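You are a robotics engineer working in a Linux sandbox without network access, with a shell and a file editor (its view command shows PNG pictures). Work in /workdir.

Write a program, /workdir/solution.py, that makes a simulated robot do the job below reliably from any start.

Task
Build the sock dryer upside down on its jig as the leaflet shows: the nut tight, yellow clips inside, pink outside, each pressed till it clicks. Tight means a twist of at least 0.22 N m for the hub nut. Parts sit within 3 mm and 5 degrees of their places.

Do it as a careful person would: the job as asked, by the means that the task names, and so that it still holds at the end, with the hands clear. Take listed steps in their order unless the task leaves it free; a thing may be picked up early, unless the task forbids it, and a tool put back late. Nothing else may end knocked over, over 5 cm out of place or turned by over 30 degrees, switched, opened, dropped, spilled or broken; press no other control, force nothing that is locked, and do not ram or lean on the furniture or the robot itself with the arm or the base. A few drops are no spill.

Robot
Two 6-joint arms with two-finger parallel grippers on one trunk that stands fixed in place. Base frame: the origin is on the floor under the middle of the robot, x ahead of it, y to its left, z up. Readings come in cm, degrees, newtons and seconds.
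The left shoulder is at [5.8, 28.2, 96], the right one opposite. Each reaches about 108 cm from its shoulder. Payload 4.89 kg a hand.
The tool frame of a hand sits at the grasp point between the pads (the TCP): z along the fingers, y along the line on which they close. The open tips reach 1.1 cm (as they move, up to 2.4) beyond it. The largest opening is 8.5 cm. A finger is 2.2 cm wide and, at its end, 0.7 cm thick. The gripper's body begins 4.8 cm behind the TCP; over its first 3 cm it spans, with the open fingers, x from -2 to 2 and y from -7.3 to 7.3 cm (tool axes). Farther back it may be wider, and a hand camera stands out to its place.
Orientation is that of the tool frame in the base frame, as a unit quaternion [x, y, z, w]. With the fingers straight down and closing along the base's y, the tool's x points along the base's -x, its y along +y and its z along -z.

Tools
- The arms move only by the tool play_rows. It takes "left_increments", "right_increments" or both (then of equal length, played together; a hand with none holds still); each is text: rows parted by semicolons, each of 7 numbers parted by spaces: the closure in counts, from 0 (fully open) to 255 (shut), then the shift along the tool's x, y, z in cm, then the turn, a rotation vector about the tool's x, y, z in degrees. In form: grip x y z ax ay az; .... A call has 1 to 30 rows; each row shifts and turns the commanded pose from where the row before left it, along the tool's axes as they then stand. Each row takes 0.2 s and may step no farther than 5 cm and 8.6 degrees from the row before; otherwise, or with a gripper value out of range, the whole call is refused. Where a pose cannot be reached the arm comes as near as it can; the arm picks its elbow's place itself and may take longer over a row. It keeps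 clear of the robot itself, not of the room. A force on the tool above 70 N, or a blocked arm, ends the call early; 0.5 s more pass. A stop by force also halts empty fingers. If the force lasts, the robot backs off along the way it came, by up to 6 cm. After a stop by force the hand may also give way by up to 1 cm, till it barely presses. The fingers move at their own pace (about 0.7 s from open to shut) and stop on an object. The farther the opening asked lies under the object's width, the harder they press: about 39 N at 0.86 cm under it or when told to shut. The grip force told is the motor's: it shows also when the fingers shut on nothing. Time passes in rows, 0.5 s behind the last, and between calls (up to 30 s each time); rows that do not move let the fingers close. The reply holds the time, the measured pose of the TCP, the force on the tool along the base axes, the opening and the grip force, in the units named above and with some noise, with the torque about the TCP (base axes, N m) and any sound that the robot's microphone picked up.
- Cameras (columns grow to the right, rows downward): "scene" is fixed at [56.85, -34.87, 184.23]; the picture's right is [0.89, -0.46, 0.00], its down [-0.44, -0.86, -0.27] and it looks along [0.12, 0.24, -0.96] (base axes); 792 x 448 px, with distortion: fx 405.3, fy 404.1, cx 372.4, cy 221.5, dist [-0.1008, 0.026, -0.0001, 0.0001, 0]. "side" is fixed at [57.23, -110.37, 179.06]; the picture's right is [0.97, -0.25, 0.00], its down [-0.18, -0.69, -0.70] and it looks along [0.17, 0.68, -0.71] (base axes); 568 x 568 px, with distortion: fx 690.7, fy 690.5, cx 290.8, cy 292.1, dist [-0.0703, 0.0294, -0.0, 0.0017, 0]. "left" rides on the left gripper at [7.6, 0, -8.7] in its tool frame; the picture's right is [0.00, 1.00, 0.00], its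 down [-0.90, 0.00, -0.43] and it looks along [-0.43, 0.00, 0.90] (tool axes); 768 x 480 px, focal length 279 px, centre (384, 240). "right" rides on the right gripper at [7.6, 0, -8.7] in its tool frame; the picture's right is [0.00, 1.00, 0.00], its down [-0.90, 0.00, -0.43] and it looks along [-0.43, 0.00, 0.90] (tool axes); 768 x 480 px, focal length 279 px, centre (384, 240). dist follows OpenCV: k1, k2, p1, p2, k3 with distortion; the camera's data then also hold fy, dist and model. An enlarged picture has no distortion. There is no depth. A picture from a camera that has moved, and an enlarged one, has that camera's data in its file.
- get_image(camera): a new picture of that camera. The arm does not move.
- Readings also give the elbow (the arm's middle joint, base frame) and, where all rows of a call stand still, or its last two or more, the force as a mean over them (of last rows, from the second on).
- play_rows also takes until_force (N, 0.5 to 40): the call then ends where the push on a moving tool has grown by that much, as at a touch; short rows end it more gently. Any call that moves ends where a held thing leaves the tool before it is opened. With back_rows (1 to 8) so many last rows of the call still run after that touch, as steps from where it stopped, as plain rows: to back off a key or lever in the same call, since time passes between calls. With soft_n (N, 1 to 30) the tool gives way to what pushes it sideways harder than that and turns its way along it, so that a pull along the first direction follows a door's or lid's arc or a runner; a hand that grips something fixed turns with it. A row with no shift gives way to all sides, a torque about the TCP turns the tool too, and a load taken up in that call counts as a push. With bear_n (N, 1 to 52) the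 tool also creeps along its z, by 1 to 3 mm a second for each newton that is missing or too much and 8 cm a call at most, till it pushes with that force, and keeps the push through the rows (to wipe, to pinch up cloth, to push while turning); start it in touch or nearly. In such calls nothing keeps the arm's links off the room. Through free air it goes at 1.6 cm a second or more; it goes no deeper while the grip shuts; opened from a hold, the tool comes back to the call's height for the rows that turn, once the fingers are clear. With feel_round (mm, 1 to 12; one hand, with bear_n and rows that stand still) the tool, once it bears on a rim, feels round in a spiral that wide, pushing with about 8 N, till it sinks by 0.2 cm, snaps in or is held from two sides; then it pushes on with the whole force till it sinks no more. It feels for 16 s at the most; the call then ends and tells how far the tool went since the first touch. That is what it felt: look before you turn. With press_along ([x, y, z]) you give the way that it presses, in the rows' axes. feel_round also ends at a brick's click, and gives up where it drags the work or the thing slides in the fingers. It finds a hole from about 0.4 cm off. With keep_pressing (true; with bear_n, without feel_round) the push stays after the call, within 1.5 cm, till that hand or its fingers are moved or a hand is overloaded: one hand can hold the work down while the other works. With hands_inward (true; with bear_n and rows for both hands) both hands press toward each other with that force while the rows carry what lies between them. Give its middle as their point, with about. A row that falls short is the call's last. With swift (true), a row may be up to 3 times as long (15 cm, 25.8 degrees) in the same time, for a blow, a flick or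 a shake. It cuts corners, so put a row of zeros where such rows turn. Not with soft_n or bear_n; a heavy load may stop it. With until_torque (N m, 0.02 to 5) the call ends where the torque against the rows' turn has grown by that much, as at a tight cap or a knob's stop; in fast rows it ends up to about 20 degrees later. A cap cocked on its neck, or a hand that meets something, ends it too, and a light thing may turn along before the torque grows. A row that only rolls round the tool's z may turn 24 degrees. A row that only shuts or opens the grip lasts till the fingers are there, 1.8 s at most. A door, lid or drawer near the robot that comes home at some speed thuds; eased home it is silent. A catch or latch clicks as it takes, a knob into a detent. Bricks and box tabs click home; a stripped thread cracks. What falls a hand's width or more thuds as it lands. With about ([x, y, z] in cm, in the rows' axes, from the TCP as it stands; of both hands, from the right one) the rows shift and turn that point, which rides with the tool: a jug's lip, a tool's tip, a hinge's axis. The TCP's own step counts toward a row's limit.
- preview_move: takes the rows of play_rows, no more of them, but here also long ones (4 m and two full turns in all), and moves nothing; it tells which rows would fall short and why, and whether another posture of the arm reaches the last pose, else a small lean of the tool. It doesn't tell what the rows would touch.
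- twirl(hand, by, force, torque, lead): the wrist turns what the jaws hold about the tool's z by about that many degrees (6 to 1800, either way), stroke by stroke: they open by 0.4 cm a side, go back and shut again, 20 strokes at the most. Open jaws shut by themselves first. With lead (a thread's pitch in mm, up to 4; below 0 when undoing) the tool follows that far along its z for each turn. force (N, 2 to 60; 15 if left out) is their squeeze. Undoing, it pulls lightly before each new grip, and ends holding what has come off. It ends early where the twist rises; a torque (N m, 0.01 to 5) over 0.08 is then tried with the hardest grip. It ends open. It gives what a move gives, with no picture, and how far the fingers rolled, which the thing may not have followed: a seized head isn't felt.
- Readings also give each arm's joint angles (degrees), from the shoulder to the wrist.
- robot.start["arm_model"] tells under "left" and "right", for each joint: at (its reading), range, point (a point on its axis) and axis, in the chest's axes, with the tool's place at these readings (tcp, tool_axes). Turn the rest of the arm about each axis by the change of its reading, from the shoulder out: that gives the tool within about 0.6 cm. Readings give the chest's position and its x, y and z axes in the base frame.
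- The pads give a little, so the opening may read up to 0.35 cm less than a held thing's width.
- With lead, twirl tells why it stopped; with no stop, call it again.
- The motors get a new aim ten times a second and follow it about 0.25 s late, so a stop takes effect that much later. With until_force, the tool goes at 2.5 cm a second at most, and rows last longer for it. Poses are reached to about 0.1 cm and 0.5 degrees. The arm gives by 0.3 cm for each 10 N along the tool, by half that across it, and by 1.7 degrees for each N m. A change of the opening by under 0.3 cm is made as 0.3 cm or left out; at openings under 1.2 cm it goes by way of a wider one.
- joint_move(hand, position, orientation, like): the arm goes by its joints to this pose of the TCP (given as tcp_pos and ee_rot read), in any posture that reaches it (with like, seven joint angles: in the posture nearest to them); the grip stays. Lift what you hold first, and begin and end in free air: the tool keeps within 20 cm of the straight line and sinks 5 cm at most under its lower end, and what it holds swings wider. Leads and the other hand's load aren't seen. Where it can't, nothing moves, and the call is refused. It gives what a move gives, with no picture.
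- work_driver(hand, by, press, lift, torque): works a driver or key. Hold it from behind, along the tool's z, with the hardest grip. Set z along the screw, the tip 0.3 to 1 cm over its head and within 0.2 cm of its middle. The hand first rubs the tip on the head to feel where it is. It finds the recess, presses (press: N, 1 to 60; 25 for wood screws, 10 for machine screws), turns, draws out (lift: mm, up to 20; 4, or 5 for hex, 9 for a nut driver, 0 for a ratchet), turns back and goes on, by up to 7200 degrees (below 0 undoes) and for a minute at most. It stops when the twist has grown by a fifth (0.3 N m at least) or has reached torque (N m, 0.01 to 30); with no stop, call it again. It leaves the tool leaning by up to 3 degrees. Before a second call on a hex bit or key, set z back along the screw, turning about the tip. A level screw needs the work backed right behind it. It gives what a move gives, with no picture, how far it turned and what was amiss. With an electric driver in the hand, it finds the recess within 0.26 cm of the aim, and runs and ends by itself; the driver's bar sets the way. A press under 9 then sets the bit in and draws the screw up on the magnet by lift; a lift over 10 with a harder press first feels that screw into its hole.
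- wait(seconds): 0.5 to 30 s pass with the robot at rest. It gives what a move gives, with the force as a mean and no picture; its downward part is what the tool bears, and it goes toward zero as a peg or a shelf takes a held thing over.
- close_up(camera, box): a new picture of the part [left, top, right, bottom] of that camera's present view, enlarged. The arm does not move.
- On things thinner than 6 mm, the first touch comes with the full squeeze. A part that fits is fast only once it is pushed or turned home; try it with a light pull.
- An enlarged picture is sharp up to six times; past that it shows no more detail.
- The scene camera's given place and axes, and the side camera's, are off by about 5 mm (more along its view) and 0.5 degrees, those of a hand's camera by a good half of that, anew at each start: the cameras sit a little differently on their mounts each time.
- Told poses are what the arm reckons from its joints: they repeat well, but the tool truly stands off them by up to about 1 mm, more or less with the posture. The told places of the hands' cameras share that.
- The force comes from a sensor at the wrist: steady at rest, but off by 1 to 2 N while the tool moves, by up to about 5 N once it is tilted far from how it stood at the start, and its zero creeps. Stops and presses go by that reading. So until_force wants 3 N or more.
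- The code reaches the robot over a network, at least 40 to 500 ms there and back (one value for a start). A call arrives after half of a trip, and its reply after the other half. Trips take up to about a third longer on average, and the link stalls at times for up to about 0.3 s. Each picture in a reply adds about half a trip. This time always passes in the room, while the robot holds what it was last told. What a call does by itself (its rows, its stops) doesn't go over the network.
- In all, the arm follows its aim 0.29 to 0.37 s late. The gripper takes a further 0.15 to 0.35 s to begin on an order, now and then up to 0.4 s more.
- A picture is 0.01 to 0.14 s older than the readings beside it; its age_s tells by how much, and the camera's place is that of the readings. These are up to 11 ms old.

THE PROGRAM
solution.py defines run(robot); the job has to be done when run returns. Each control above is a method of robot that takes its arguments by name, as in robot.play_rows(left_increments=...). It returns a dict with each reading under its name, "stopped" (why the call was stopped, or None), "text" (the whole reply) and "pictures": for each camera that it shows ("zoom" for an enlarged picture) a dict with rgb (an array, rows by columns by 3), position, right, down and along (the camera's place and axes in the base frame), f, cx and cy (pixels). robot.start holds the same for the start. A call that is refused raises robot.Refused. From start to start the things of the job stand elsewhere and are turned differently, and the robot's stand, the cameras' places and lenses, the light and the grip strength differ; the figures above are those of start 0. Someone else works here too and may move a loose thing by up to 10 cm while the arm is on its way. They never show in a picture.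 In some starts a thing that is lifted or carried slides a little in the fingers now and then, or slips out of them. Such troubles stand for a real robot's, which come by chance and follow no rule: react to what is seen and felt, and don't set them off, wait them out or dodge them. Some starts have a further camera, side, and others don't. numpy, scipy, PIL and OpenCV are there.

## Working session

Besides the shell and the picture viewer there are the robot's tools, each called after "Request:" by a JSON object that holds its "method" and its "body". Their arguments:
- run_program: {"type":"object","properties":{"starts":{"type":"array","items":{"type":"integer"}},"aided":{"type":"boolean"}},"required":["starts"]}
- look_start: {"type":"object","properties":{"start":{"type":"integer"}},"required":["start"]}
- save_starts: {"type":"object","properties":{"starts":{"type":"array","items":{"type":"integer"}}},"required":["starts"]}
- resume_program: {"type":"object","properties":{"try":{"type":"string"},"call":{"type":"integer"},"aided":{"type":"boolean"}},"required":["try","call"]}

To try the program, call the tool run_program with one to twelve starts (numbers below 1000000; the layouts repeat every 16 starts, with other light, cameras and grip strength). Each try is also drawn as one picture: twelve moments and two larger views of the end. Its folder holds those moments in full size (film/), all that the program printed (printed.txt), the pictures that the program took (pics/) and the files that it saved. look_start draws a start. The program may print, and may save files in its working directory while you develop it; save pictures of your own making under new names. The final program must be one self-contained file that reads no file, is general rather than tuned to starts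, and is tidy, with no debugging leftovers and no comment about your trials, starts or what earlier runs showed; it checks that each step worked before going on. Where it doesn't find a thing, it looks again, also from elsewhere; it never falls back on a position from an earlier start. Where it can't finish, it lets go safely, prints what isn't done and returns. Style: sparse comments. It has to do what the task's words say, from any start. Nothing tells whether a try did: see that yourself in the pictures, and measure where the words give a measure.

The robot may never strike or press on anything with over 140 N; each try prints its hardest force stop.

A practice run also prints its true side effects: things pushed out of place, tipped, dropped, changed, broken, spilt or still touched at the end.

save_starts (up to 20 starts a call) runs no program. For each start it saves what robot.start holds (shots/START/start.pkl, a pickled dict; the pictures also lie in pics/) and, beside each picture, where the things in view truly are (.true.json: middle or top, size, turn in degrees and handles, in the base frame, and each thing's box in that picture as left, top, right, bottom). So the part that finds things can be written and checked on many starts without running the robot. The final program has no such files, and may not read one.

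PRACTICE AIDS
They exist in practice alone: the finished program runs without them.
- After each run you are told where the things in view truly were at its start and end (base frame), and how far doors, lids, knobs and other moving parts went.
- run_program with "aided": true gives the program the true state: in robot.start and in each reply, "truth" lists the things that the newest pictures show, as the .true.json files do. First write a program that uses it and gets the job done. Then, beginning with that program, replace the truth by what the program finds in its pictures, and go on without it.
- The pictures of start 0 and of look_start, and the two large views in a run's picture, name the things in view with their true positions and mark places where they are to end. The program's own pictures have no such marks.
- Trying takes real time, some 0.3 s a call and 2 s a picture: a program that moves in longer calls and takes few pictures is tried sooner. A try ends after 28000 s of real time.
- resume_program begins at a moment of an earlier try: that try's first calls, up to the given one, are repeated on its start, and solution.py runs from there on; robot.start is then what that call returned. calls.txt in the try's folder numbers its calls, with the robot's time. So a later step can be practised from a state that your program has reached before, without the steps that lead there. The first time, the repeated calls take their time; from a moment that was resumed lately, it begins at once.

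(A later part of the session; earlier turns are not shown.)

```bash
cd /workdir; cat src/d_room.py src/e_world.py src/dev_rec.py; cat t1.py t2.py t3.py; cat ed.py sm.sh last.sh
```

```text
# ---------------------------------------------------------------- keeping clear

def box(T, middle, half, radius=0.0):
    """A box in the frame T, grown sideways by a radius."""
    return T @ pose(middle), half, radius


def slab(T, half, top, radius=0.0):
    return box(T, (0, 0, top - 2), (*half, 2), radius)


# Parts lying along x on a level top: a clip on a flat face or on a lever, an arm upright, on a side or on its back.
CLIP_LYING = [flat(0, 0, height) @ pose(turn=(0, pitch, 0)) @ flat(0, 0, 0, roll)
              for height, pitch, rolls in ((CLIP_HALF, 90, (90, -90)), (1.22, 97.3, (0, 180))) for roll in rolls]
ARM_LYING = [flat(0, 0, height) @ pose(turn=(roll, 0, 0)) @ flat(0, 0, -0.6)
             for height, roll in ((0.6, 0), (0.7, 90), (0.7, -90), (0.8, 180))]


class Part:
    """An arm, the nut or a clip (kind "yellow" or "pink"); `spoke` tells where it is built in."""

    def __init__(self, kind, place):
        self.kind, self.pose, self.spoke, self.fallen = kind, place, None, False

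    def middle(self):
        return apply(self.pose, {"arm": (ARM_MIDDLE, 0, 0.7), "nut": (0, 0, 1.2)}.get(self.kind, (0, 0, 3.4)))

    def corners(self, margin):
        if self.kind == "arm":
            corners = [(x, y, z) for x in (ARM_START, ARM_END) for y in (-ARM_HALF, ARM_HALF) for z in (0, COLLAR_TOP)]
        elif self.kind == "nut":
            corners = rings((NUT_RADIUS, 0), (NUT_RADIUS, NUT_FLANGE), (KNOB_RADIUS, NUT_TOP))
        else:
            corners = [(i * half, k * CLIP_HALF, z) for half, z in ((0.4, 0), *CLIP_OUTLINE) for i in (1, -1) for k in (1, -1)]
        return (np.array(corners)[:, None] + margin * np.vstack([np.eye(3), -np.eye(3)])).reshape(-1, 3)

    def resting(self):
        """How the part would best be laid on the table, its middle over the origin."""
        if self.kind == "nut":
            return np.eye(4)
        middle, ways = (ARM_MIDDLE, ARM_LYING) if self.kind == "arm" else (CLIP_TOP / 2, CLIP_LYING)
        return flat(-middle, 0, 0) @ max(ways, key=lambda T: T[2, :3] @ self.pose[2, :3])

    def boxes(self):
        if self.kind == "arm":
            return [box(self.pose, (ARM_MIDDLE, 0, 0.7), (ARM_END - ARM_MIDDLE, ARM_HALF, 0.7))]
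        if self.kind == "nut":
            return [box(self.pose, (0, 0, top / 2), (0, 0, top / 2), radius)
                    for top, radius in ((NUT_FLANGE, NUT_RADIUS), (NUT_TOP, KNOB_RADIUS))]
        return [box(self.pose, (0, 0, 3.9), (0.9, CLIP_HALF, 2.9))]

    def balls(self):
        if self.kind == "arm":
            return np.array([(x, 0, 0.7, 0.75) for x in np.linspace(0, 13, 14)])
        if self.kind == "nut":
            return np.array([(*at, 0.4) for at in rings((2.9, 0.4), count=16) + rings((1.5, 0.4), count=8)])
        return np.array([(0, 0, 0.3, 0.3)] + [(0, 0, z, 0.9) for z in (2, 3.3, 4.6, 5.9)])


def placed(T, balls):
    return np.column_stack([apply(T, balls[:, :3]), balls[:, 3]])


class Room:
    def __init__(self, boxes):
        self.turns = np.array([T[:3, :3] for T, _, _ in boxes])
        self.middles = np.array([T[:3, 3] for T, _, _ in boxes])
        self.halves = np.array([half for _, half, _ in boxes], float)
        self.radii = np.array([radius for _, _, radius in boxes])

    def gap(self, balls):
        local = (balls[None, :, :3] - self.middles[:, None]) @ self.turns
        x, y, z = np.moveaxis(np.abs(local) - self.halves[:, None], -1, 0)
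        side = np.hypot(np.maximum(x, 0), np.maximum(y, 0)) + np.minimum(np.maximum(x, y), 0) - self.radii[:, None]
        away = np.hypot(np.maximum(side, 0), np.maximum(z, 0)) + np.minimum(np.maximum(side, z), 0)
        return float((away - balls[:, 3]).min())

    def clearance(self, side, T, balls):
        """The gap round a tool pose, for balls in the tool frame and the wrist."""
        wrist = np.column_stack([posture(side, T)[2], np.full(3, 6.5)])
        return self.gap(np.vstack([placed(T, balls), wrist]))

    def route(self, side, start, goal, balls, margin=1.2):
        """Waypoints of a low way that keeps clear."""
        ends = [self.clearance(side, T, balls) for T in (start, goal)]
        level, best = max(start[2, 3], goal[2, 3]), (-np.inf, None)
        for lift, back in ((0, 0), (1.5, 0), (3, 0), (5, 0), (8, 0), (3, 8), (8, 8), (12, 0), (8, 16), (16, 16)):
            tops = [within_reach(side, shifted(T, (-back, 0, level + lift - T[2, 3]))) for T in (start, goal)]
            stops = [start] + [T for T, end in zip(tops, (start, goal)) if distance(T, end) > 0.3] + [goal]
            spare = np.inf
            for a, b in zip(stops, stops[1:]):
                for T in line(side, a, b, 1.2):
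                    need = min(margin, *(gap - 0.15 + 0.1 * np.hypot(*(T - end)[:2, 3])
                                         for gap, end in zip(ends, (start, goal))))
                    spare = min(spare, self.clearance(side, T, balls) - need)
            if spare >= 0:
                return stops[1:]
            best = max(best, (spare, stops[1:]), key=lambda entry: entry[0])
        if best[0] < -margin / 2:
            raise Trouble("no clear way for the hand")
        return best[1]


# ---------------------------------------------------------------- grips

HOVER = {"arm": 3.0, "nut": 3.5, "yellow": 4.8, "pink": 4.8}
OPENING = {"arm": 2.4, "nut": 5.2, "yellow": 2.8, "pink": 2.8}
HELD_WIDTH = {"arm": 2 * ARM_HALF, "nut": 2 * KNOB_RADIUS, "yellow": 2 * CLIP_HALF, "pink": 2 * CLIP_HALF}


def fingertips(kind):
    tip = finger_reach(HELD_WIDTH[kind])
    return [(i * FINGER_HALF, k * (OPENING[kind] / 2 + TIP_THICKNESS), tip) for i in (1, -1) for k in (1, -1)]


def pinch(x, floor, kind, yaw, tilt, roll=0.0):
    """A grip at x on a part's axis, with the lowest corner of the fingertips at the height `floor`."""
    T = tool((0, 0, 0), yaw, tilt, roll)
    contact = apply(T, (0, 0, finger_reach(HELD_WIDTH[kind]) - 0.6))
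    return shifted(T, (x - contact[0], -contact[1], floor - apply(T, fingertips(kind))[:, 2].min()))


def grips(kind):
    """Tool poses in a part's frame, each with a cost that grows the less plain the grip is."""
    if kind == "arm":
        spots = ((4.0, 0), (9.7, 1), (2.8, 1.5), (6.0, 1), (12.5, 2.5))
        return [(abs(tilt) / 10 + abs(roll) / 2 + extra + (yaw == 180) * 0.8, inv(T) @ pinch(x, 0.15, kind, yaw, tilt, roll))
                for T in ARM_LYING for x, extra in (spots if 45 > lean_of(T) else spots[:3]) for yaw in (0, 180)
                for tilt in (0, 10, -10, 20, -20, 30, -30, 40, -40) for roll in (0, 6, -6, 12, -12, 18, -18)]
    if kind == "nut":
        return [(tilt / 5, pinch(0, NUT_FLANGE + 0.15, kind, yaw, tilt))
                for yaw in range(0, 360, 15) for tilt in (0, 10, 20, 30, 38, 45)]
    standing = [(abs(tilt - 10) / 8 + (tilt < 0), tool((0, 0, 5.8), yaw, tilt)) for yaw in (0, 180) for tilt in range(-35, 36, 5)]
    return standing + [(5 + extra + abs(tilt) / 30 + abs(roll) / 5, inv(T) @ pinch(x, 0.3, kind, yaw, tilt, roll))
                       for T in CLIP_LYING for x, extra in ((4.0, 0), (2.8, 1), (5.8, 1.5)) for yaw in (0, 180)
                       for tilt in (0, 15, -15, 30, -30, 42, 50, 57) for roll in (0, 12, -12)]


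def firm(kind, grip):
    """Whether a grip will do for turning the nut or pressing a clip home."""
    if kind in SOCKET_AT:
        return abs(grip[1, 1]) > 0.99 and grip[2, 2] < -0.77 and grip[2, 3] > 5
    return kind == "arm" or grip[2, 2] < -0.995


GRIPS = {kind: sorted(grips(kind), key=lambda entry: entry[0]) for kind in OPENING}


# ---------------------------------------------------------------- what lies where, and plans

class World:
    def __init__(self):
        self.jig = self.leaflet = None
        self.blocks, self.parts = [], []

    def of_kind(self, kind):
        return [part for part in self.parts if part.kind == kind]

    def loose(self, kind):
        return [part for part in self.parts if part.kind == kind and part.spoke is None]

    def built(self, kind):
        return {part.spoke: part for part in self.parts if part.kind == kind and part.spoke is not None}

    def room(self, without=None):
        """The table counts as a little lower than it is, as fingertips must come close to it."""
        boxes = [slab(self.jig, (60, 120), -0.85),
                 slab(self.jig, (0, 0), HUB_TOP, HUB_RADIUS), slab(self.jig, (0, 0), STUD_TOP, STUD_RADIUS),
                 slab(self.jig @ flat(6.7, 0, 0), (0.4, 1.2), 1.9), slab(self.jig @ flat(6, 0, 0), (2.5, HOOK_WIRE), 1.5)]
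        boxes += [slab(self.jig @ flat(HOOK_MIDDLE, 0, 0, yaw) @ flat(HOOK_RADIUS, 0, 0), (HOOK_WIRE, 0.8), 1.5)
                  for yaw in range(-160, 100, 32)]
        for spoke in SPOKES[:3]:
            boxes += [slab(self.jig @ flat(0, 0, 0, spoke - 30), (PLATE_HALF, PLATE_HALF / np.sqrt(3)), PLATE_TOP),
                      slab(self.jig @ flat(0, 0, 0, spoke), (16.2, 0.68), RIB_TOP)]
        boxes += [slab(block, BLOCK_HALF, BLOCK_TOP) for block in self.blocks]
        if self.leaflet is not None:
            boxes += [box(self.leaflet @ pose(turn=(0, LEAFLET_LEAN, 0)), (4, 0, LEAFLET_LENGTH / 2),
                          (4, LEAFLET_HALF, LEAFLET_LENGTH / 2 + 0.5), 0.6)]
        return Room(boxes + [piece for part in self.parts if part is not without for piece in part.boxes()])

    def seats(self, kind, jig, spoke):
        """The poses in which a part is in its place."""
        if kind == "arm":
            return [jig @ flat(0, 0, 0, spoke) @ flat(PIN_CIRCLE, 0, RIB_TOP)]
        if kind == "nut":
            return [jig @ flat(0, 0, RIB_TOP + ARM_TOP, yaw) for yaw in range(0, 360, 30)]
        arm = jig @ inv(self.jig) @ self.built("arm")[spoke].pose
        return [arm @ flat(SOCKET_AT[kind], 0, COLLAR_TOP - PEG_LENGTH, yaw) for yaw in (0, 180)]

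    def meetings(self, part, sign):
        """Poses in which a hand can hold out an arm so that the other hand gets it a quarter turn nearer to upright."""
        places = [self.jig @ pose((-8, 0, 7), (-45 * sign, 0, 0)) @ flat(0, 0, -0.7, yaw) @ part.resting() for yaw in (0, 180)]
        return [place for place in places if place[:3, 2] @ (0, -sign, 1) > -0.7]

    def holes(self):
        return [block @ flat(x, y, BLOCK_TOP - PEG_LENGTH) for block in self.blocks for x, y in BLOCK_HOLES]

    def free_holes(self, part):
        """Holes and sockets in which a clip can stand for a new grip."""
        places = [hole @ flat(0, 0, 0, yaw) for hole in self.holes() for yaw in range(0, 360, 45 if part.fallen else 180)]
        if not part.fallen:
            places += [seat for spoke in self.built("arm") for seat in self.seats(part.kind, self.jig, spoke)]
        room = self.room(without=part)
        return [place for place in places if room.gap(placed(place, part.balls()[1:]) + (0, 0, 0.8, 0)) > 0.5]

    def free_table(self, part, resting):
        """Places on the table where a part can be put down with room round it."""
        room, found = self.room(without=part), []
        for x in np.arange(-14, 8, 3.5):
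            for y in np.arange(-49, 50, 3.5):
                for yaw in range(0, 360, 90):
                    place = self.jig @ flat(x, y, 0, yaw) @ resting
                    balls = placed(place, part.balls())
                    if apply(inv(self.jig), balls[:, :3])[:, 0].min() > -18 and room.gap(balls + (0, 0, 2.1, 2.0)) > 0.4:
                        found.append(place)
        return found


def awkwardness(room, side, T, kind):
    """The cost of gripping or letting go at a tool pose; endless where that can't be done."""
    if T[2, 2] > -0.45 or not reaches(side, T) or not reaches(side, raised(T, HOVER[kind]), 0.3):
        return np.inf
    if apply(T, fingertips(kind))[:, 2].min() < TABLE + 0.05:
        return np.inf
    gap = room.clearance(side, T, hand_balls(OPENING[kind]))
    return np.inf if gap < 0.15 else 6 * max(0.0, 0.7 - gap) + max(0.0, 1.5 - gap) / 2


def goal_costs(room, side, kind, grip, goals):
    """What each of the goals (pairs of a pose and a spoke, or None for a stand) costs with a grip."""
    for place, spoke in goals:
        yield awkwardness(room, side, place @ grip, kind) if spoke is None or firm(kind, grip) else np.inf


def best_goal(room, side, part, grip, goals):
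    costs = [cost + distance(place @ grip, part.pose @ grip) / 15
             for cost, (place, _) in zip(goal_costs(room, side, part.kind, grip, goals), goals)]
    return (min(costs), goals[int(np.argmin(costs))]) if goals else (np.inf, None)


def best_grip(room, side, part, goals, limit=np.inf):
    """The cost, the grip and the goal for moving a part in one go."""
    best = (limit, None, None)
    for cost, grip in GRIPS[part.kind]:
        if cost >= best[0] or cost >= 5 and part.kind in SOCKET_AT and not part.fallen:
            break
        cost += awkwardness(room, side, part.pose @ grip, part.kind)
        if cost < best[0]:
            more, goal = best_goal(room, side, part, grip, goals)
            if cost + more < best[0]:
                best = (cost + more, grip, goal)
    return best


def stepping_stones(room, part, places, goals):
    """Those of the places from which a hand can take a part on to one of its goals, which are given by side."""
    usable = [(side, grip) for side in goals for cost, grip in GRIPS[part.kind] if (cost <= 3 or part.kind in SOCKET_AT)
              and any(more < 4.5 for more in goal_costs(room, side, part.kind, grip, goals[side]))]
    found = []
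    for place in sorted(places, key=lambda place: distance(place, part.pose)):
        if len(found) < 40 and any(awkwardness(room, side, place @ grip, part.kind) < 4.5 for side, grip in usable):
            found.append((place, None))
    return found

import pickle, time, traceback
np.set_printoptions(suppress=True, linewidth=200, precision=3)
_log = open('log.txt', 'w')
def dbg(*a):
    _log.write(' '.join(str(round(float(v), 3)) if isinstance(v, (float, np.floating)) else str(v) for v in a) + '\n'); _log.flush()
class Rec:
    def __init__(s, robot):
        s._r = robot; s.start = robot.start; s.Refused = robot.Refused; s.log = []; s.n = 0
    def __getattr__(s, n):
        f = getattr(s._r, n)
        def g(**k):
            r = f(**k); s.n += 1
            s.log.append((n, k, {a: b for a, b in r.items()}))
            if 'truth' in r: s.truth = r['truth']
            extra = [l for l in r['text'].split('\n') if not l.startswith(('left_', 'right_', 'chest', 't: ', 'taken', 'truth')) and 'joints allow' not in l and 'times; it has' not in l]
            h = 'left' if 'left_increments' in k or k.get('hand') == 'left' else 'right'
            if 't' in r:
                dbg('   #%d' % s.n, n[:5], h[0], 't', r['t'], r[h + '_tcp_pos'], 'F', r[h + '_wrist_force'], 'M', r[h + '_ft_torque'], 'w', r[h + '_gripper_width'], r[h + '_grasp_force'], {a: b for a, b in k.items() if 'incr' not in a and a != 'hand'} or '', extra or '')
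            else: dbg('   #%d' % s.n, n, k.get('camera'))
            return r
        return g
    def save(s): pickle.dump((s.start, s.log), open('log.pkl', 'wb'))
def truth_of(robot, kind, T):
    tr = getattr(robot, '__dict__', {}).get('truth')
    if not tr: return ''
    things = tr['things'] if isinstance(tr, dict) else tr
    mid = Part(kind, T).middle()
    c = [x for x in things if kind in x['name']]
    if not c: return 'T:none'
    x = min(c, key=lambda x: np.linalg.norm(mid - x['centre']))
    return 'T:est-true %s yaw %.1f tilt %.1f/%s' % ((mid - x['centre']).round(2), wrap(2 * (yaw_of(T) - x['yaw'])) / 2, lean_of(T), x['tilt'])
def checkpoint(job):
    import copy
    r = job.robot; job.robot = None
    for h in job.hands: h.robot = None
    d = {k: v for k, v in job.__dict__.items() if k not in ('hands', 'parts', 'overview')}
    d['parts'] = [dict(p.__dict__) for p in job.parts]
    d['hands'] = [{**h.__dict__, 'part': job.parts.index(h.part) if h.part else None} for h in job.hands]
    pickle.dump(d, open('state_%d.pkl' % r.n, 'wb'))
    job.robot = r
    for h in job.hands: h.robot = r
    dbg('checkpoint', r.n)
def restore(robot, blob):
    import base64
    d = pickle.loads(base64.b64decode(blob)); job = Job.__new__(Job); job.last_seen = {}; job.overview = None; job.__dict__.update(d); job.doubts = []; job.swings_left = 24; job.straight_with = d.get("straight_with", 0); job.robot = robot
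    job.parts = []
    for x in d['parts']:
        p = Part.__new__(Part); p.fallen = False; p.__dict__.update(x); job.parts.append(p)
    job.hands = []
    for x in d['hands']:
        h = Hand.__new__(Hand); h.__dict__.update(x); h.robot = robot; h.part = None if x['part'] is None else job.parts[x['part']]; job.hands.append(h)
    for h in job.hands: h.read(robot.start)
    job.overview = View(robot.get_image(camera='scene')['pictures']['scene']); job.overview.camera = job.scene_shift @ job.overview.told
    return job
def run(robot):
    robot = Rec(robot)
    try: main(robot)
    except SystemExit: print('exit')
    except Exception: dbg(traceback.format_exc()); print(traceback.format_exc()[-300:])
    robot.save()
def main(robot):
    job=Job(robot)
    job.build();job.finish()
def main(robot):
    job=restore(robot,STATE)
    job.recover()
    job.build();job.finish()
def main(robot):
    job=restore(robot,STATE)
    job.hands[1].opening=2.4
    job.find_again('arm')
    job.build();job.finish()
def sub(f,a,b):
    p='/workdir/src/'+f;s=open(p).read();assert s.count(a)==1,(f,a,s.count(a));open(p,'w').write(s.replace(a,b))
def between(f,a,b,new):
    p='/workdir/src/'+f;s=open(p).read();i=s.index(a);j=s.index(b,i) if b else len(s);open(p,'w').write(s[:i]+new+s[j:])
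#!/bin/bash
# summary of runs
for d in "$@"; do echo "== $d: $(tail -1 $d/printed.txt | cut -c1-100) snaps $(grep -c 'heard: snap' $d/log.txt | awk '{print $1/2}') grip $(grep -m1 -A3 '^held' $d/log.txt | grep -o 'w 1[.0-9]* [.0-9]*' | head -1)"
grep "TROUBLE\|Error\|^tight\|left the tool" $d/log.txt | cut -c1-130
echo "stirs: $(grep '^stir' $d/log.txt | awk '{print $2}' | sort | uniq -c | tr -s ' \n' ' ') press: $(grep '^pressed' $d/log.txt | sed 's/\].*//' | awk '{printf "%d ", $NF}')"
grep "^dryer" $d/log.txt | sed 's/\].*//' | cut -c1-100
done
#!/bin/bash
cd /workdir; cut -c1-${1:-200} $(ls -d runs/* | tail -1)/log.txt; python3 - <<'F'
from dev import *
from mont import mont
P=pics()
if P: mont([np.ascontiguousarray(p['rgb'][...,::-1]) for p in list(P.values())[-9:]],'v/a.png',3,.6,label=False)
F
```

```bash
cd /workdir; cat src/f_look.py
```

```text
# ---------------------------------------------------------------- moving about and finding things

class Lookout(World):
    def __init__(self, robot):
        super().__init__()
        self.robot = robot
        self.hands = [Hand(robot, "left"), Hand(robot, "right")]
        self.scene_shift, self.overview = np.eye(4), None
        self.empty_places, self.last_seen = [], {}

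    def travel(self, hand, goal, margin=1.2):
        for _ in range(2):
            balls = hand_balls(max(hand.opening, hand.width))
            if hand.part:
                balls = np.vstack([balls, placed(hand.held, hand.part.balls())])
            stops = [goal] if self.jig is None else self.room(hand.part).route(hand.side, hand.pose, goal, balls, margin)
            if not hand.move(*stops, settle=1):
                raise Trouble(f"the {hand.side} hand was stopped on its way")
            if distance(hand.pose, goal) < 1 and np.linalg.norm(turn_between(hand.pose, goal)) < 3:
                return
        raise Trouble(f"the {hand.side} hand fell short")

    def park(self, hand):
        if not hand.is_at_rest():
            self.travel(hand, hand.rest, 2.5)

    def go(self, hand, goal):
        """Goes by a clear way, with the other hand at rest."""
        self.park(self.other(hand))
        self.travel(hand, goal)

    def other(self, hand):
        return self.hands[hand is self.hands[0]]

    def nearest_hand(self, point):
        return self.hands[int(point[1] < 0)]

    def look_at(self, hand, point, size=None, turn=None):
        """Brings the hand's camera over a point, or with `turn` to a side of it, as far as the arm reaches."""
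        yaw = np.degrees(np.arctan2(point[1] - hand.sign * SHOULDER_Y, point[0] - SHOULDER_X))
        room = self.room()
        for tilt, away in ((0, 15), (15, 15), (30, 15), (40, 20), (45, 28), (50, 38)):
            T = tool((0, 0, 0), yaw, tilt) @ flat(0, 0, 0, turn or 0)
            T = shifted(T, point - apply(T, (3.4 if turn is None else -1, 0, away)))
            if reaches(hand.side, T) and room.clearance(hand.side, T, hand_balls(hand.width)) > 2:
                self.go(hand, T)
                return hand.look(point, size)
        raise Trouble("no place to look from")

    def scene(self, at=None, size=None):
        """A picture from the scene camera; with `at`, enlarged to about `size` cm around that point."""
        for hand in self.hands:
            self.park(hand)
        if at is None:
            self.overview = view = View(self.robot.get_image(camera="scene")["pictures"]["scene"])
        else:
            corners = self.overview.project(at + np.array(rings((size / 2, 0))))
            box = np.clip([corners.min(0), corners.max(0)], 0, self.overview.size).astype(int)
            view = View(self.robot.close_up(camera="scene", box=box.ravel().tolist())["pictures"]["zoom"])
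        view.camera = self.scene_shift @ view.told
        return view

    def find_fixtures(self):
        view = self.scene()
        jigs = search_jig(view)
        if not jigs:
            raise Trouble("the jig isn't in sight")
        seen, _ = fit_pose([view], JIG_EDGES, jigs[0], reaches=COARSE)
        self.jig = seen
        fits = [fit_pose([view], LEAFLET_EDGES, place, reaches=(2, 1, 0.6, 0.3)) for place in search_leaflet(view)
                if distance(place, self.jig) < 55]
        leaflet, fit = max(fits, key=lambda entry: entry[1].share(), default=(None, None))
        self.leaflet = leaflet if fit and fit.share() > 0.55 else None
        for hand in self.hands:
            self.calibrate(hand)
        self.jig = self.hands[0].jig
        self.scene_shift = self.jig @ inv(seen)
        if self.leaflet is not None:
            self.leaflet = self.scene_shift @ self.leaflet
        view.camera = self.scene_shift @ view.told
        fits = [fit_pose([view], BLOCK_EDGES, place, reaches=COARSE) for place in search_blocks(view)
                if distance(place, self.jig) > PLATE_HALF]
        self.blocks = [place for place, fit in fits if fit.share() > 0.4]
        dbg("fixtures", self.jig[:3, 3], self.leaflet is not None and (self.leaflet[:2, 3], yaw_of(self.leaflet)), [(b[:2, 3], yaw_of(b)) for b in self.blocks])
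        self.list_parts(view)

    def calibrate(self, hand):
        """Finds how the hand's camera sits, and where the jig is for this hand, from four sides."""
        hub, views = self.jig[:3, 3], []
        over = hub + (-3, 4 * hand.sign, 16)
        for T in (tool(over, 100 * hand.sign), tool(over), tool(over, -100 * hand.sign),
                  tool(hub + (3, -2 * hand.sign, 13), -25 * hand.sign, 25)):
            self.go(hand, within_reach(hand.side, T))
            views.append(hand.look())
        items = [(view, JIG_EDGES, lambda x, view=view: inv(view.told @ pose(x[:3], x[3:6])) @ self.jig @ flat(x[6], x[7], 0, x[8]))
                 for view in views]
        fit = Fit(items, np.zeros(9), [0.4] * 6 + [2, 2, 3], (2.5, 1.2, 0.6, 0.3, 0.15, 0.08))
        dbg("calib", fit.x, fit.share(), fit.share(OUTLINE), fit.share(SLOT), fit.share(PIN))
        if fit.share() < 0.5:
            raise Trouble("the jig doesn't look as it should")
        hand.correction = pose(fit.x[:3], fit.x[3:6])
        hand.jig = self.jig @ flat(fit.x[6], fit.x[7], 0, fit.x[8])

    def on_leaflet(self, view, point):
        if self.leaflet is None:
            return False
        board = inv(self.leaflet @ pose(turn=(0, LEAFLET_LEAN, 0)))
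        eye, at = apply(board, [view.camera[:3, 3], point])
        _, y, z = eye + (at - eye) * eye[0] / (eye[0] - at[0])
        return at[0] > 0 and abs(y) < LEAFLET_HALF and 0 < z < LEAFLET_LENGTH

    def list_parts(self, view):
        """Adds what lies loose and isn't listed, the likeliest first."""
        found = []
        for score, place in search_arms(view):
            place, fit = fit_pose([view], ARM_EDGES, place, reaches=COARSE[1:])
            found.append((score + fit.share(OUTLINE, END), Part("arm", place)))
        for score, place in search_nuts(view)[:12]:
            place, fit = fit_pose([view], NUT_EDGES, place, reaches=COARSE[:3])
            found.append((2 * fit.share(), Part("nut", place)))
        for place in self.holes():
            found += [(1 + clip_shows(view, place, kind).mean(), Part(kind, place)) for kind in SOCKET_AT]
        for score, part in sorted(found, key=lambda entry: -entry[0]):
            taken = [other.middle() for other in self.parts if other.kind == part.kind] + self.empty_places
            if score > 1.3 and len(self.of_kind(part.kind)) < COUNT[part.kind] and not self.on_leaflet(view, part.middle()) \
                    and all(np.linalg.norm((point - part.middle())[:2]) > 1.5 for point in taken):
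                self.parts.append(part)
                dbg("  listed", part.kind, part.middle(), yaw_of(part.pose), score) if part.kind in ("arm", "nut") else 0

    def hide_parts(self, view, kinds, but=None, margin=0.2):
        for part in self.parts:
            place = next((hand.pose @ hand.held for hand in self.hands if hand.part is part), part.pose)
            corners = apply(place, part.corners(margin))
            if part.kind in kinds and part is not but and apply(inv(view.camera), corners)[:, 2].min() > 2:
                view.hide(corners)
        return view

    def lose(self, part):
        self.parts.remove(part)
        self.last_seen[part.kind] = part.middle()
        return Trouble(f"the {NAME[part.kind]} isn't where it was")

    def locate(self, part):
        """Looks at a loose arm or nut from close by."""
        view = self.look_at(self.nearest_hand(part.middle()), part.middle(), 24)
        region = dict(middle=part.middle(), half=(14, 14))
        if part.kind == "arm":
            guesses = [place @ flat(ARM_MIDDLE, 0, 0, turn) @ flat(-ARM_MIDDLE, 0, 0)
                       for _, place in search_arms(view, **region) for turn in (0, 180)]
        else:
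            guesses = [place for _, place in search_nuts(view, **region)]
        fits = [fit_pose([view], part_edges(part.kind), place, reaches=COARSE[1:] + (0.08,)) for place in guesses
                if np.linalg.norm(Part(part.kind, place).middle() - part.middle()) < 2.5]
        place, fit = max(fits, key=lambda entry: entry[1].share(), default=(None, None))
        dbg("locate", part.kind, [(p[:2, 3], round(yaw_of(p)), [round(f.share(t), 2) for t in (OUTLINE, END, HOLE, BORE)]) for p, f in fits])
        if not fit or fit.share() < 0.5:
            self.empty_places.append(part.middle())
            raise self.lose(part)
        part.pose = place

    def inspect(self, kind, spot):
        """Looks from three sides for a part that may lie anyhow."""
        hand = self.nearest_hand(spot)
        views = [self.hide_parts(self.look_at(hand, spot, 20, turn), {kind, *SOCKET_AT}) for turn in (-115, 0, 115)]
        place, fit = fit_fallen(views, kind, spot)
        dbg("inspect", kind, spot, fit and (place[:3], fit.share(), len(fit.good), truth_of(self.robot, kind, place)))
        if fit and fit.share() > 0.5:
            self.parts.append(Part(kind, place))
            self.parts[-1].fallen = True
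            return True
        return False

    def find_again(self, kind):
        """Looks for a missing part where it was last, then in the scene picture, then all over the table."""
        last = self.last_seen.pop(kind, None)
        places = [] if last is None else [np.array([*last[:2], TABLE])]
        tried = []
        for place in places + [None] + [apply(self.jig, (x, y, 0)) for y in (0, 28, -28, 50, -50) for x in (-10, 12)]:
            view = self.scene() if place is None else self.look_at(self.nearest_hand(place), place)
            spots = search_spots(self.hide_parts(view, {kind}, margin=0.7), kind)
            spots = [spot for spot in spots if not self.on_leaflet(view, spot) and spot[0] < self.jig[0, 3] + 32]
            dbg("spots", kind, place, spots)
            for spot in spots[:3]:
                if all(np.linalg.norm(spot - other) > 3 for other in tried):
                    tried.append(spot)
                    if self.inspect(kind, spot):
                        return
        raise Trouble(f"no {NAME[kind]} in sight")

    def measure(self, hand, part, reaches=FINE):
        """Makes sure of a resting part from where the hand is."""
        view = hand.look(part.middle(), 14 if part.kind == "arm" else 9)
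        if part.fallen:
            self.hide_parts(view, {part.kind, *SOCKET_AT}, but=part)
        standing = part.kind in SOCKET_AT and not part.fallen
        place, fit = fit_pose([view], part_edges(part.kind, PEG if standing else None), part.pose,
                              (0.3, 0.3, 0.02, 1, 1, 2) if standing else LEVEL, reaches, pose(part.middle()))
        dbg("measure", part.kind, fit.x, fit.share(), len(fit.good), truth_of(self.robot, part.kind, place))
        if fit.share() < 0.42:
            raise self.lose(part)
        part.pose = place

    def measure_held(self, hand, views):
        """Finds how the part sits in the fingers. Returns whether it has slid down or swung in them."""
        kind, before = hand.part.kind, hand.pose @ hand.held
        contact = hand.contact()
        spread = {"arm": (0.4, 0.08, 0.1, 1.5, 3, 1), "nut": (0.3, 0.3, 0.05, 1, 1, 0.05)}.get(kind, (0.1, 0.06, 0.08, 0.4, 2, 0.5))
        place, fit = fit_pose(views, part_edges(kind), before, spread, frame=contact)
        dbg("held", kind, fit.x, fit.share(), len(fit.good), truth_of(self.robot, kind, place))
        has_slid = False
        if fit.share() < 0.88:
            guesses = [contact @ pose((0, 0, -slide), (0, swing, 0)) @ inv(contact) @ before
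                       for swing in range(-12, 13, 4) for slide in (0.15, 0.45, 0.75)]
            spread = (0.3, 0.15, 0.3, 1.5, 4, 1.5) if kind == "arm" else (0.03, 0.06, 0.3, 0.4, 4, 0.5)
            slid = best_fit(views, kind, guesses, spread, lambda guess: contact, (FINE, FINE[2:]))
            dbg("slid", slid[1].share(), len(slid[1].good), (inv(contact) @ slid[0] @ inv(before) @ contact)[:3, 3], turn_between(contact, slid[0] @ inv(before) @ contact), truth_of(self.robot, kind, slid[0]))
            has_slid = rating(kind, *slid) > rating(kind, place, fit) + 5 + 0.15 * len(fit.good)
            if has_slid:
                dbg("SLID")
                place, fit = slid
        if fit.share() < 0.45:
            raise Trouble(f"the {NAME[kind]} isn't in the hand as it should be")
        hand.held = inv(hand.pose) @ place
        return has_slid

    def measure_jig(self, hand, views):
        edges = JIG_EDGES if len(self.built("arm")) < 6 else JIG_EDGES[JIG_EDGES[:, 18] == OUTLINE]
        jig, fit = fit_pose(views, edges, hand.jig, (0.2, 0.2, 0.02, 0.05, 0.05, 0.3))
        dbg("jig", fit.x, [round(fit.share(t), 2) for t in (OUTLINE, RIB, SLOT, PIN)])
        return jig

    def measure_hole(self, hand, views, place):
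        """Finds a socket by its arm, or a hole by its block."""
        bases = [(np.linalg.norm(arm.middle() - place[:3, 3]), arm.pose, arm) for arm in self.built("arm").values()]
        _, base, arm = min(bases + [(distance(block, place), block, None) for block in self.blocks], key=lambda entry: entry[0])
        edges, spread = (ARM_EDGES, (0.12, 0.12, 0.02, 0.05, 0.05, 2)) if arm else (BLOCK_EDGES, LEVEL)
        guess = hand.jig @ inv(self.jig) @ base
        found, fit = fit_pose(views, edges, guess, spread, (0.8,) + FINE)
        dbg("base", fit.x, [round(fit.share(t), 2) for t in (OUTLINE, END, BORE)], len(fit.good))
        if fit.share() < 0.3:
            return place
        if arm:
            arm.pose = self.jig @ inv(hand.jig) @ found
        return found @ inv(guess) @ place

    def measure_dryer(self):
        """Looks at the whole dryer from above. Returns how far each arm is turned off its slot."""
        view = self.hide_parts(self.scene(self.jig[:3, 3], 36), SOCKET_AT)
        jig, _ = fit_pose([view], JIG_EDGES[JIG_EDGES[:, 18] == OUTLINE], self.jig, (0.3, 0.3, 0.3, 0.05, 0.05, 0.3))
        view.camera = self.jig @ inv(jig) @ view.camera
        local = inv(view.camera) @ self.jig

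        def hub(x):
            return flat(x[0], x[1], 0, x[2])

        def arm(x, k):
            return self.seats("arm", hub(x), SPOKES[k])[0] @ flat(0, 0, 0, x[3 + k])

        sides = ARM_EDGES[(ARM_EDGES[:, 0] > 2.2) & (ARM_EDGES[:, 18] != BORE)]
        items = [(view, HOOK_EDGES, lambda x: local @ hub(x)),
                 (view, NUT_EDGES, lambda x: local @ self.seats("nut", hub(x), 0)[0])]
        items += [(view, sides, lambda x, k=k: local @ arm(x, k)) for k in range(6)]
        spread = [0.2, 0.2, 2] + [3] * 6
        fits = [Fit(items, [0] * 3 + [swing] * 6, spread, (0.8,) + FINE) for swing in (-4, 0, 4)]
        swings = [max(fits, key=lambda fit: fit.good[fit.owners == 2 + k].sum()).x[3 + k] for k in range(6)]
        fit = Fit(items, [0] * 3 + swings, spread, FINE)
        dbg("dryer", fit.x, np.array([fit.good[fit.owners == k].mean() for k in range(8)]), (inv(self.jig) @ jig)[:3, 3])
        if fit.share() < 0.4:
            raise Trouble("the dryer doesn't look as it should")
        for k, spoke in enumerate(SPOKES):
            self.built("arm")[spoke].pose = self.jig @ arm(fit.x, k)
        for kind in SOCKET_AT:
            for spoke, clip in self.built(kind).items():
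                clip.pose = self.seats(kind, self.jig, spoke)[0]
                if clip_shows(view, clip.pose, kind).max() < 0.3:
                    raise self.lose(clip)
        return dict(zip(SPOKES, fit.x[3:]))
```

```bash
cd /workdir; cat src/g_job.py
```

```text
# ---------------------------------------------------------------- the job

NUT_TORQUE, NUT_PITCH = 0.38, 0.2
PRESS_LIMIT = 52.0
OFF_SLOT, OFF_RIB = 0.9, 0.22
MEETING = "meeting"


class Job(Lookout):
    def __init__(self, robot):
        super().__init__(robot)
        self.tight = False
        self.swings_left, self.straight_with = 24, 0
        self.doubts = []

    # ---- picking up and putting down

    def choose(self, parts, goals):
        options = []
        for part in parts:
            for hand in self.hands:
                cost, grip, goal = best_grip(self.room(part), hand.side, part, goals[hand.side])
                options.append((cost + 1.5 * hand.is_at_rest(), part, hand, grip, goal))
        return min(options, key=lambda option: option[0])

    def goals(self, hand, part, spokes):
        if part.kind == "arm" and lean_of(part.pose) > 45:
            return [(place, MEETING) for place in self.meetings(part, hand.sign)]
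        return [(seat, spoke) for spoke in spokes for seat in self.seats(part.kind, hand.jig, spoke)]

    def plan(self, parts, spokes):
        """The part, hand, grip and goal for the plainest move into place, or else to a stand on the way there."""
        part, kind = parts[0], parts[0].kind
        goals = {hand.side: self.goals(hand, part, spokes) for hand in self.hands}
        cost, *choice = self.choose(parts, goals)
        for in_holes in (kind in SOCKET_AT, False):
            if cost == np.inf:
                places = self.free_holes(part) if in_holes else self.free_table(part, part.resting())
                goals = dict.fromkeys(goals, stepping_stones(self.room(part), part, places, goals))
                cost, *choice = self.choose(parts, goals)
        dbg("plan", kind, cost, choice[1].side, choice[2] is not None and (choice[2][:3, 3], choice[2][:3, 0], choice[2][:3, 2], choice[3][0][:3, 3], choice[3][1]))
        if cost == np.inf:
            raise Trouble(f"no grip for the {NAME[kind]}")
        return choice

    def next_move(self, kind, spokes):
        """Plans for a part that has fallen, if it can be had, or else for the others."""
        if not self.loose(kind):
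            self.find_again(kind)
        others = [part for part in self.loose(kind) if not part.fallen]
        for part in self.loose(kind):
            try:
                if part.fallen:
                    return self.plan([part], spokes)
            except Trouble:
                if not others:
                    raise
        if kind not in SOCKET_AT:
            others = [min(others, key=lambda part: (part.middle()[1] > 0, part.middle()[0]))]
            self.locate(others[0])
        return self.plan(others, spokes)

    def hover(self, hand, part, grip):
        hand.opening = OPENING[part.kind]
        self.go(hand, raised(part.pose @ grip, HOVER[part.kind]))

    def reach_down(self, hand, T, kind):
        hand.move(raised(T, HOVER[kind] - 0.5))
        hand.move(T, until_force=5)
        if distance(hand.pose, T) > 0.35:
            raise Trouble(f"the fingers met something by the {NAME[kind]}")

    def pinch(self, hand, kind):
        hand.set_opening(SHUT)
        if not -0.4 < hand.width - HELD_WIDTH[kind] < 0.9:
            raise Trouble(f"the fingers missed the {NAME[kind]}")

    def take(self, hand, part):
        """Shuts the fingers, which draws the part to their middle."""
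        self.pinch(hand, part.kind)
        hand.part, hand.held = part, inv(hand.pose) @ part.pose
        x, _, z = apply(inv(part.pose), hand.contact()[:3, 3])
        hand.held[1, 3] -= apply(hand.held, (x, 0, 0.6) if part.kind == "arm" else (0, 0, z))[1]

    def pick(self, hand, part, grip):
        self.hover(hand, part, grip)
        self.measure(hand, part, (0.8,) + FINE)
        self.reach_down(hand, part.pose @ grip, part.kind)
        self.measure(hand, part)
        self.take(hand, part)
        if not hand.rise(1.5, step=0.75):
            raise Trouble(f"the {NAME[part.kind]} didn't come up")
        if part.kind not in SOCKET_AT:
            self.check_held(hand)

    def check_held(self, hand):
        point = apply(hand.pose @ hand.held, (3, 0, 0.6) if hand.part.kind == "arm" else (0, 0, 2))
        has_slid = self.measure_held(hand, [hand.look(point, 12)])
        if hand.part.kind == "nut" and (has_slid or lean_of(hand.part.pose) > 4):
            raise Trouble("the nut sits askew in the fingers")

    def let_go(self, hand, kind):
        hand.part = None
        hand.set_opening(OPENING[kind])
        hand.rise(HOVER[kind], step=1.5, settle=1)

    def offset(self, hand, place):
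        """How far the held part is from a place, along the base axes."""
        if hand.is_empty():
            raise Trouble(f"the {NAME[hand.part.kind]} slipped out")
        return (hand.pose @ hand.held)[:3, 3] - place[:3, 3]

    def spare_place(self, hand):
        """A free place on the table for what the hand holds, or None."""
        part = hand.part
        part.pose = hand.pose @ hand.held
        upright = part.kind in SOCKET_AT and lean_of(part.pose) < 45
        level = Part(part.kind, pose(turn=Rotation.align_vectors([UP], [-hand.pose[:3, 2]])[0].as_matrix()) @ part.pose)
        places = self.free_table(part, np.eye(4) if upright else level.resting())
        cost, goal = best_goal(self.room(part), hand.side, part, inv(hand.held), [(place, None) for place in places])
        return goal[0] if cost < np.inf else None

    def put_down(self, hand, place):
        part = hand.part
        self.go(hand, raised(place, 2) @ inv(hand.held))
        hand.move(raised(place, -0.2) @ inv(hand.held), until_force=4)
        part.pose, part.fallen = place, lean_of(place) > 45
        self.let_go(hand, part.kind)

    def lower_into(self, hand, seat, rim):
        """Lowers the held part past a rim that high over its seat, stirring it where it catches. Returns whether it went in."""
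        for height in (rim + 0.5, rim + 0.25):
            hand.move(raised(seat, height) @ inv(hand.held), settle=1)
        dbg("off", self.offset(hand, seat))
        hand.free_force, hand.heard = hand.force, ""
        hand.move(raised(seat, -0.3) @ inv(hand.held), step=0.2, until_force=6)
        dbg("off", self.offset(hand, seat))
        for radius in (0.07, 0.13, 0.2, 0.3):
            if self.offset(hand, seat)[2] < 0.3:
                break
            middle = raised(seat, self.offset(hand, seat)[2]) @ inv(hand.held)
            hand.play([shifted(middle, radius * heading(angle)) for angle in range(0, 390, 30)] + [middle] * 2,
                      bear_n=4, press_along=(-hand.pose[2, :3]).round(3).tolist())
            dbg("stir", radius, self.offset(hand, seat))
        return self.offset(hand, seat)[2] < 0.45

    def insert(self, hand, place):
        """Brings a held arm or clip over its place, looks at both and lowers it in. Returns the place as seen."""
        kind = hand.part.kind
        for _ in range(3):
            seat = self.aim_arm(hand, place) if kind == "arm" else self.aim_clip(hand, place)
            if self.lower_into(hand, seat, HUB_TOP - RIB_TOP if kind == "arm" else PEG_LENGTH):
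                return seat
            hand.rise(1)
        raise Trouble(f"the {NAME[kind]} doesn't go into its place")

    # ---- arms

    def add_arm(self):
        part, hand, grip, (place, spoke) = self.next_move("arm", [spoke for spoke in SPOKES if spoke not in self.built("arm")])
        self.pick(hand, part, grip)
        if spoke is None:
            return self.put_down(hand, place)
        if spoke == MEETING:
            return self.hand_over(hand, place)
        part.pose = seat = self.insert(hand, place)
        part.fallen = False
        self.let_go(hand, "arm")
        self.measure(hand, part, (0.8,) + FINE)
        dbg("seated", (inv(seat) @ part.pose)[:3, 3], turn_between(seat, part.pose))
        if distance(part.pose, seat) > 0.3:
            raise self.lose(part)
        part.pose, part.spoke = self.jig @ inv(hand.jig) @ part.pose, spoke

    def aim_arm(self, hand, place):
        self.go(hand, raised(place, 2.6) @ inv(hand.held))
        views = [hand.look(), hand.look(apply(place, (0.5, 0, 1.5)), 8)]
        self.measure_held(hand, views)
        return self.measure_jig(hand, views) @ inv(hand.jig) @ place

    def hand_over(self, giver, place):
        """Passes an arm to the other hand, which lays it down a quarter turn nearer to upright."""
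        part, taker = giver.part, self.other(giver)
        self.go(giver, place @ inv(giver.held))
        self.check_held(giver)
        giver.move(place @ inv(giver.held), settle=1)
        part.pose = taker.jig @ inv(giver.jig) @ giver.pose @ giver.held
        spot = 9.7 if inv(giver.held)[0, 3] < ARM_MIDDLE else 4.0
        frame = pose(apply(part.pose, (spot, 0, 0.6)), self.jig[:3, :3] @ rot((-45 * taker.sign, 0, 0)))
        grip = frame @ pinch(0, -0.5, "arm", 0, 0)
        taker.opening = OPENING["arm"] + 0.6
        self.travel(taker, grip @ flat(0, 0, -9))
        taker.move(grip @ flat(0, 0, -2.5))
        taker.move(grip, until_force=5)
        try:
            self.take(taker, part)
        except Trouble:
            taker.set_opening(OPENING["arm"])
            taker.move(grip @ flat(0, 0, -9))
            raise
        giver.part = None
        giver.set_opening(OPENING["arm"])
        giver.move(giver.pose @ flat(0, 0, -9), step=1.5)
        self.park(giver)
        self.check_held(taker)
        place = self.spare_place(taker)
        if place is None:
            raise Trouble("no free place for the arm")
        self.put_down(taker, place)

    # ---- the nut

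    def add_nut(self):
        part, hand, grip, (place, spoke) = self.next_move("nut", [0])
        self.pick(hand, part, grip)
        if spoke is None:
            return self.put_down(hand, place)
        self.go(hand, raised(place, 2.8) @ inv(hand.held))
        self.check_held(hand)
        for height in (1.9, 1.6):
            hand.move(raised(place, height) @ inv(hand.held), settle=1)
        hand.move(raised(place, 0.6) @ inv(hand.held), step=0.2, until_force=4)
        dbg("off", self.offset(hand, place))
        part.pose, hand.part = shifted(place, self.offset(hand, place)), None
        self.twirl(hand, 400)
        part.spoke, part.fallen = 0, False
        self.let_go(hand, "nut")

    def twirl(self, hand, by):
        """Runs the nut down. Returns whether the twist rose."""
        hand.read(self.robot.twirl(hand=hand.side, by=by, lead=10 * NUT_PITCH, force=15, torque=0.08))
        hand.opening = OPENING["nut"]
        return "rose" in hand.text

    def turn_nut(self):
        part = self.built("nut")[0]
        hand = min(self.hands, key=lambda hand: distance(hand.pose, part.pose))
        seat = self.seats("nut", hand.jig, 0)[0]
        grip = min((grip for cost, grip in GRIPS["nut"] if cost == 0), key=lambda grip: abs(posture(hand.side, seat @ grip)[1] + 40))
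        hand.opening = OPENING["nut"]
        self.go(hand, raised(seat @ grip, HOVER["nut"]))
        place, fit = fit_pose([hand.look(apply(seat, (0, 0, 1)), 10)], NUT_EDGES, raised(seat, part.pose[2, 3] - seat[2, 3]),
                              (0.06, 0.06, 1, 1, 1, 0.05), (0.8,) + FINE)
        dbg("nut", fit.x, fit.share(), place[:3, 3] - seat[:3, 3], truth_of(self.robot, "nut", place))
        if fit.share() < 0.35:
            raise self.lose(part)
        part.pose, height = place, max(0.0, place[2, 3] - seat[2, 3])
        self.reach_down(hand, raised(seat @ grip, height), "nut")
        if height > 0.12 and not self.twirl(hand, 720):
            part.pose = raised(seat, max(0.0, height - 2 * NUT_PITCH))
        else:
            hand.move(seat @ grip, until_force=5)
            self.tighten(hand)
            part.pose = seat
        self.let_go(hand, "nut")

    def tighten(self, hand):
        """Turns on slowly with the hardest grip till the wrist feels the twist."""
        hand.wait()
        rest, peak, turned = hand.torque[2], 0.0, 0.0
        self.pinch(hand, "nut")
        while peak < NUT_TORQUE and posture(hand.side, hand.pose)[1] < ROLL_LIMIT - 20 and turned < 200:
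            step = 8 if turned > 10 and peak < 0.08 else 3
            hand.play([hand.pose @ flat(0, 0, 0, step)])
            peak, turned = max(peak, hand.torque[2] - rest), turned + step
        dbg("tight", peak)
        self.tight = peak > 0.32

    # ---- clips

    def add_clip(self, kind):
        spoke = max((spoke for spoke in SPOKES if spoke not in self.built(kind)),
                    key=lambda spoke: self.seats(kind, self.jig, spoke)[0][0, 3])
        part, hand, grip, (place, spoke) = self.next_move(kind, [spoke])
        self.pick(hand, part, grip)
        if lean_of(place) > 45:
            return self.put_down(hand, place)
        part.pose = self.insert(hand, place)
        part.fallen = False
        clicked = spoke is not None and self.press(hand)
        self.let_go(hand, kind)
        if clicked:
            part.spoke = spoke
        else:
            self.measure(hand, part)
        if spoke is not None and not clicked:
            part.spoke = spoke
            self.doubts.append(f"a {NAME[kind]} stands in its socket, but no click was heard")

    def aim_clip(self, hand, place):
        """Looks from a height at which nothing hides the clip's peg."""
        room = self.room(hand.part)
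        for height in (2, 3.5, 5, 6.5):
            over = raised(place, height)
            sight = np.linspace(over[:3, 3], (over @ inv(hand.held) @ hand.mount())[:3, 3], 30)
            if room.gap(np.column_stack([sight, np.zeros(30)])) > 0.5:
                break
        self.go(hand, over @ inv(hand.held))
        views = [hand.look(), hand.look(apply(over, (0, 0, 2.5)), 12)]
        self.measure_held(hand, [self.hide_parts(view, {hand.part.kind}, but=hand.part) for view in views][1:])
        return self.measure_hole(hand, [self.hide_parts(view, SOCKET_AT) for view in views], place)

    def press(self, hand):
        """Presses straight down, harder step by step, with a new grip if need be. Returns whether the clip clicked."""
        start = hand.pose
        for _ in range(3):
            while "snap" not in hand.heard and hand.push()[2] < PRESS_LIMIT and start[2, 3] - hand.pose[2, 3] < 0.8:
                side = 0.7 * hand.push()[:2] / STIFFNESS[:2]
                if not hand.play([shifted(hand.pose, (*side, -0.6 if hand.push()[2] < 10 else -0.3))] * 2):
                    break
            dbg("pressed", hand.push(), start[2, 3] - hand.pose[2, 3], hand.heard)
            hand.ease()
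            if "snap" in hand.heard:
                return True
            hand.set_opening(OPENING[hand.part.kind])
            hand.move(start, settle=1)
            self.pinch(hand, hand.part.kind)
        return False

    # ---- lining up

    def straighten(self):
        """Checks the dryer, and swings back the arm that the nut or a hand has dragged farthest out of line."""
        swings = self.measure_dryer()
        misses = {spoke: apply(inv(self.jig @ flat(0, 0, 0, spoke)) @ arm.pose, (SOCKET_AT["pink"], 0, 0))[1]
                  for spoke, arm in self.built("arm").items()}
        dbg("misses", np.array([misses[s] for s in SPOKES]))
        spoke = max(SPOKES, key=lambda spoke: max(abs(swings[spoke]) / OFF_SLOT, abs(misses[spoke]) / OFF_RIB))
        if abs(swings[spoke]) > OFF_SLOT or abs(misses[spoke]) > OFF_RIB:
            if self.swings_left:
                self.swings_left -= 1
                return self.swing(spoke, -(swings[spoke] + np.degrees(misses[spoke] / SOCKET_AT["pink"])) / 2)
            self.doubts.append(f"an arm is {abs(swings[spoke]):.1f} degrees out of line")
        self.straight_with = self.built_count()

    def swing(self, spoke, turn):
        """Turns an arm about its pin, by its outer part or by its pink clip."""
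        arm = self.built("arm")[spoke]
        handle = self.built("pink").get(spoke, arm)
        room = self.room(handle)
        options = [(cost + awkwardness(room, hand.side, handle.pose @ grip, handle.kind) + 1.5 * hand.is_at_rest(), hand, grip)
                   for hand in self.hands for cost, grip in GRIPS[handle.kind]
                   if firm(handle.kind, grip) and (inv(arm.pose) @ handle.pose @ grip)[0, 3] > 8]
        cost, hand, grip = min(options, key=lambda option: option[0])
        if cost == np.inf:
            raise Trouble("no grip to line up an arm")
        self.hover(hand, handle, grip)
        place = hand.jig @ inv(self.jig) @ handle.pose
        self.reach_down(hand, place @ grip, handle.kind)
        self.pinch(hand, handle.kind)
        motion = arm.pose @ flat(0, 0, 0, turn + 0.15 * np.sign(turn)) @ inv(arm.pose)
        hand.move(motion @ place @ grip, step=0.1, settle=2, until_force=12)
        for part in [arm] + [self.built(kind)[spoke] for kind in SOCKET_AT if spoke in self.built(kind)]:
            part.pose = motion @ part.pose
        self.let_go(hand, handle.kind)

    # ---- the whole job

    def free(self, hand):
        """Sets down what the hand holds, however it sits in the fingers, and draws the hand clear."""
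        hand.wait()
        part = hand.part
        if part and not hand.is_empty():
            place = self.spare_place(hand)
            if place is not None:
                self.go(hand, raised(place, 4) @ inv(hand.held))
            hand.rise(TABLE - 1.5 - apply(hand.pose @ hand.held, part.corners(0))[:, 2].min(), until_force=4)
        if part:
            part.pose, hand.part = hand.pose @ hand.held, None
            self.lose(part)
        if hand.opening == SHUT:
            hand.set_opening(max(hand.width + 1, 2.4))
        if hand.pose[2, 3] < TABLE + 9:
            hand.rise(4, step=1.5)

    def recover(self):
        """Frees the hands, and brings the list of loose parts up to date."""
        dropped = [hand.part.kind for hand in self.hands if hand.part]
        for hand in self.hands:
            self.free(hand)
        checkpoint(self)
        for kind in dropped:
            self.find_again(kind)
        self.list_parts(self.scene())
        for kind in list(self.last_seen):
            if len(self.of_kind(kind)) < COUNT[kind]:
                self.find_again(kind)
        self.last_seen.clear()

    def built_count(self):
        return sum(part.spoke is not None for part in self.parts)

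    def steps_left(self):
        steps = [(self.jig is not None and self.hands[1].jig is not None and self.blocks, "finding the jig", self.find_fixtures),
                 (len(self.built("arm")) == 6, "the arms", self.add_arm),
                 (self.built("nut"), "the hub nut", self.add_nut),
                 (self.tight, "tightening the nut", self.turn_nut),
                 (self.straight_with or self.built("yellow"), "lining up the arms", self.straighten),
                 (len(self.built("yellow")) == 6, "the yellow clips", lambda: self.add_clip("yellow")),
                 (len(self.built("pink")) == 6, "the pink clips", lambda: self.add_clip("pink")),
                 (self.straight_with == sum(COUNT.values()), "the last check", self.straighten)]
        return [(name, step) for done, name, step in steps if not done]

    def build(self):
        troubles = 0
        for _ in range(110):
            if not self.steps_left() or troubles > 7:
                break
            try:
                if troubles and self.blocks:
                    self.recover()
                self.steps_left()[0][1]()
                troubles = 0
                checkpoint(self)
            except (Trouble, self.robot.Refused) as trouble:
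                print(f"Trouble: {trouble}.")
                dbg("TROUBLE", trouble)
                troubles += 1

    def finish(self):
        for hand in self.hands:
            try:
                self.free(hand)
                self.park(hand)
            except (Trouble, self.robot.Refused) as trouble:
                print(f"Trouble: {trouble}.")
        missing = [name for name, _ in self.steps_left()] + self.doubts
        print("Not done: " + "; ".join(missing) + "." if missing else "The dryer is built.")
```

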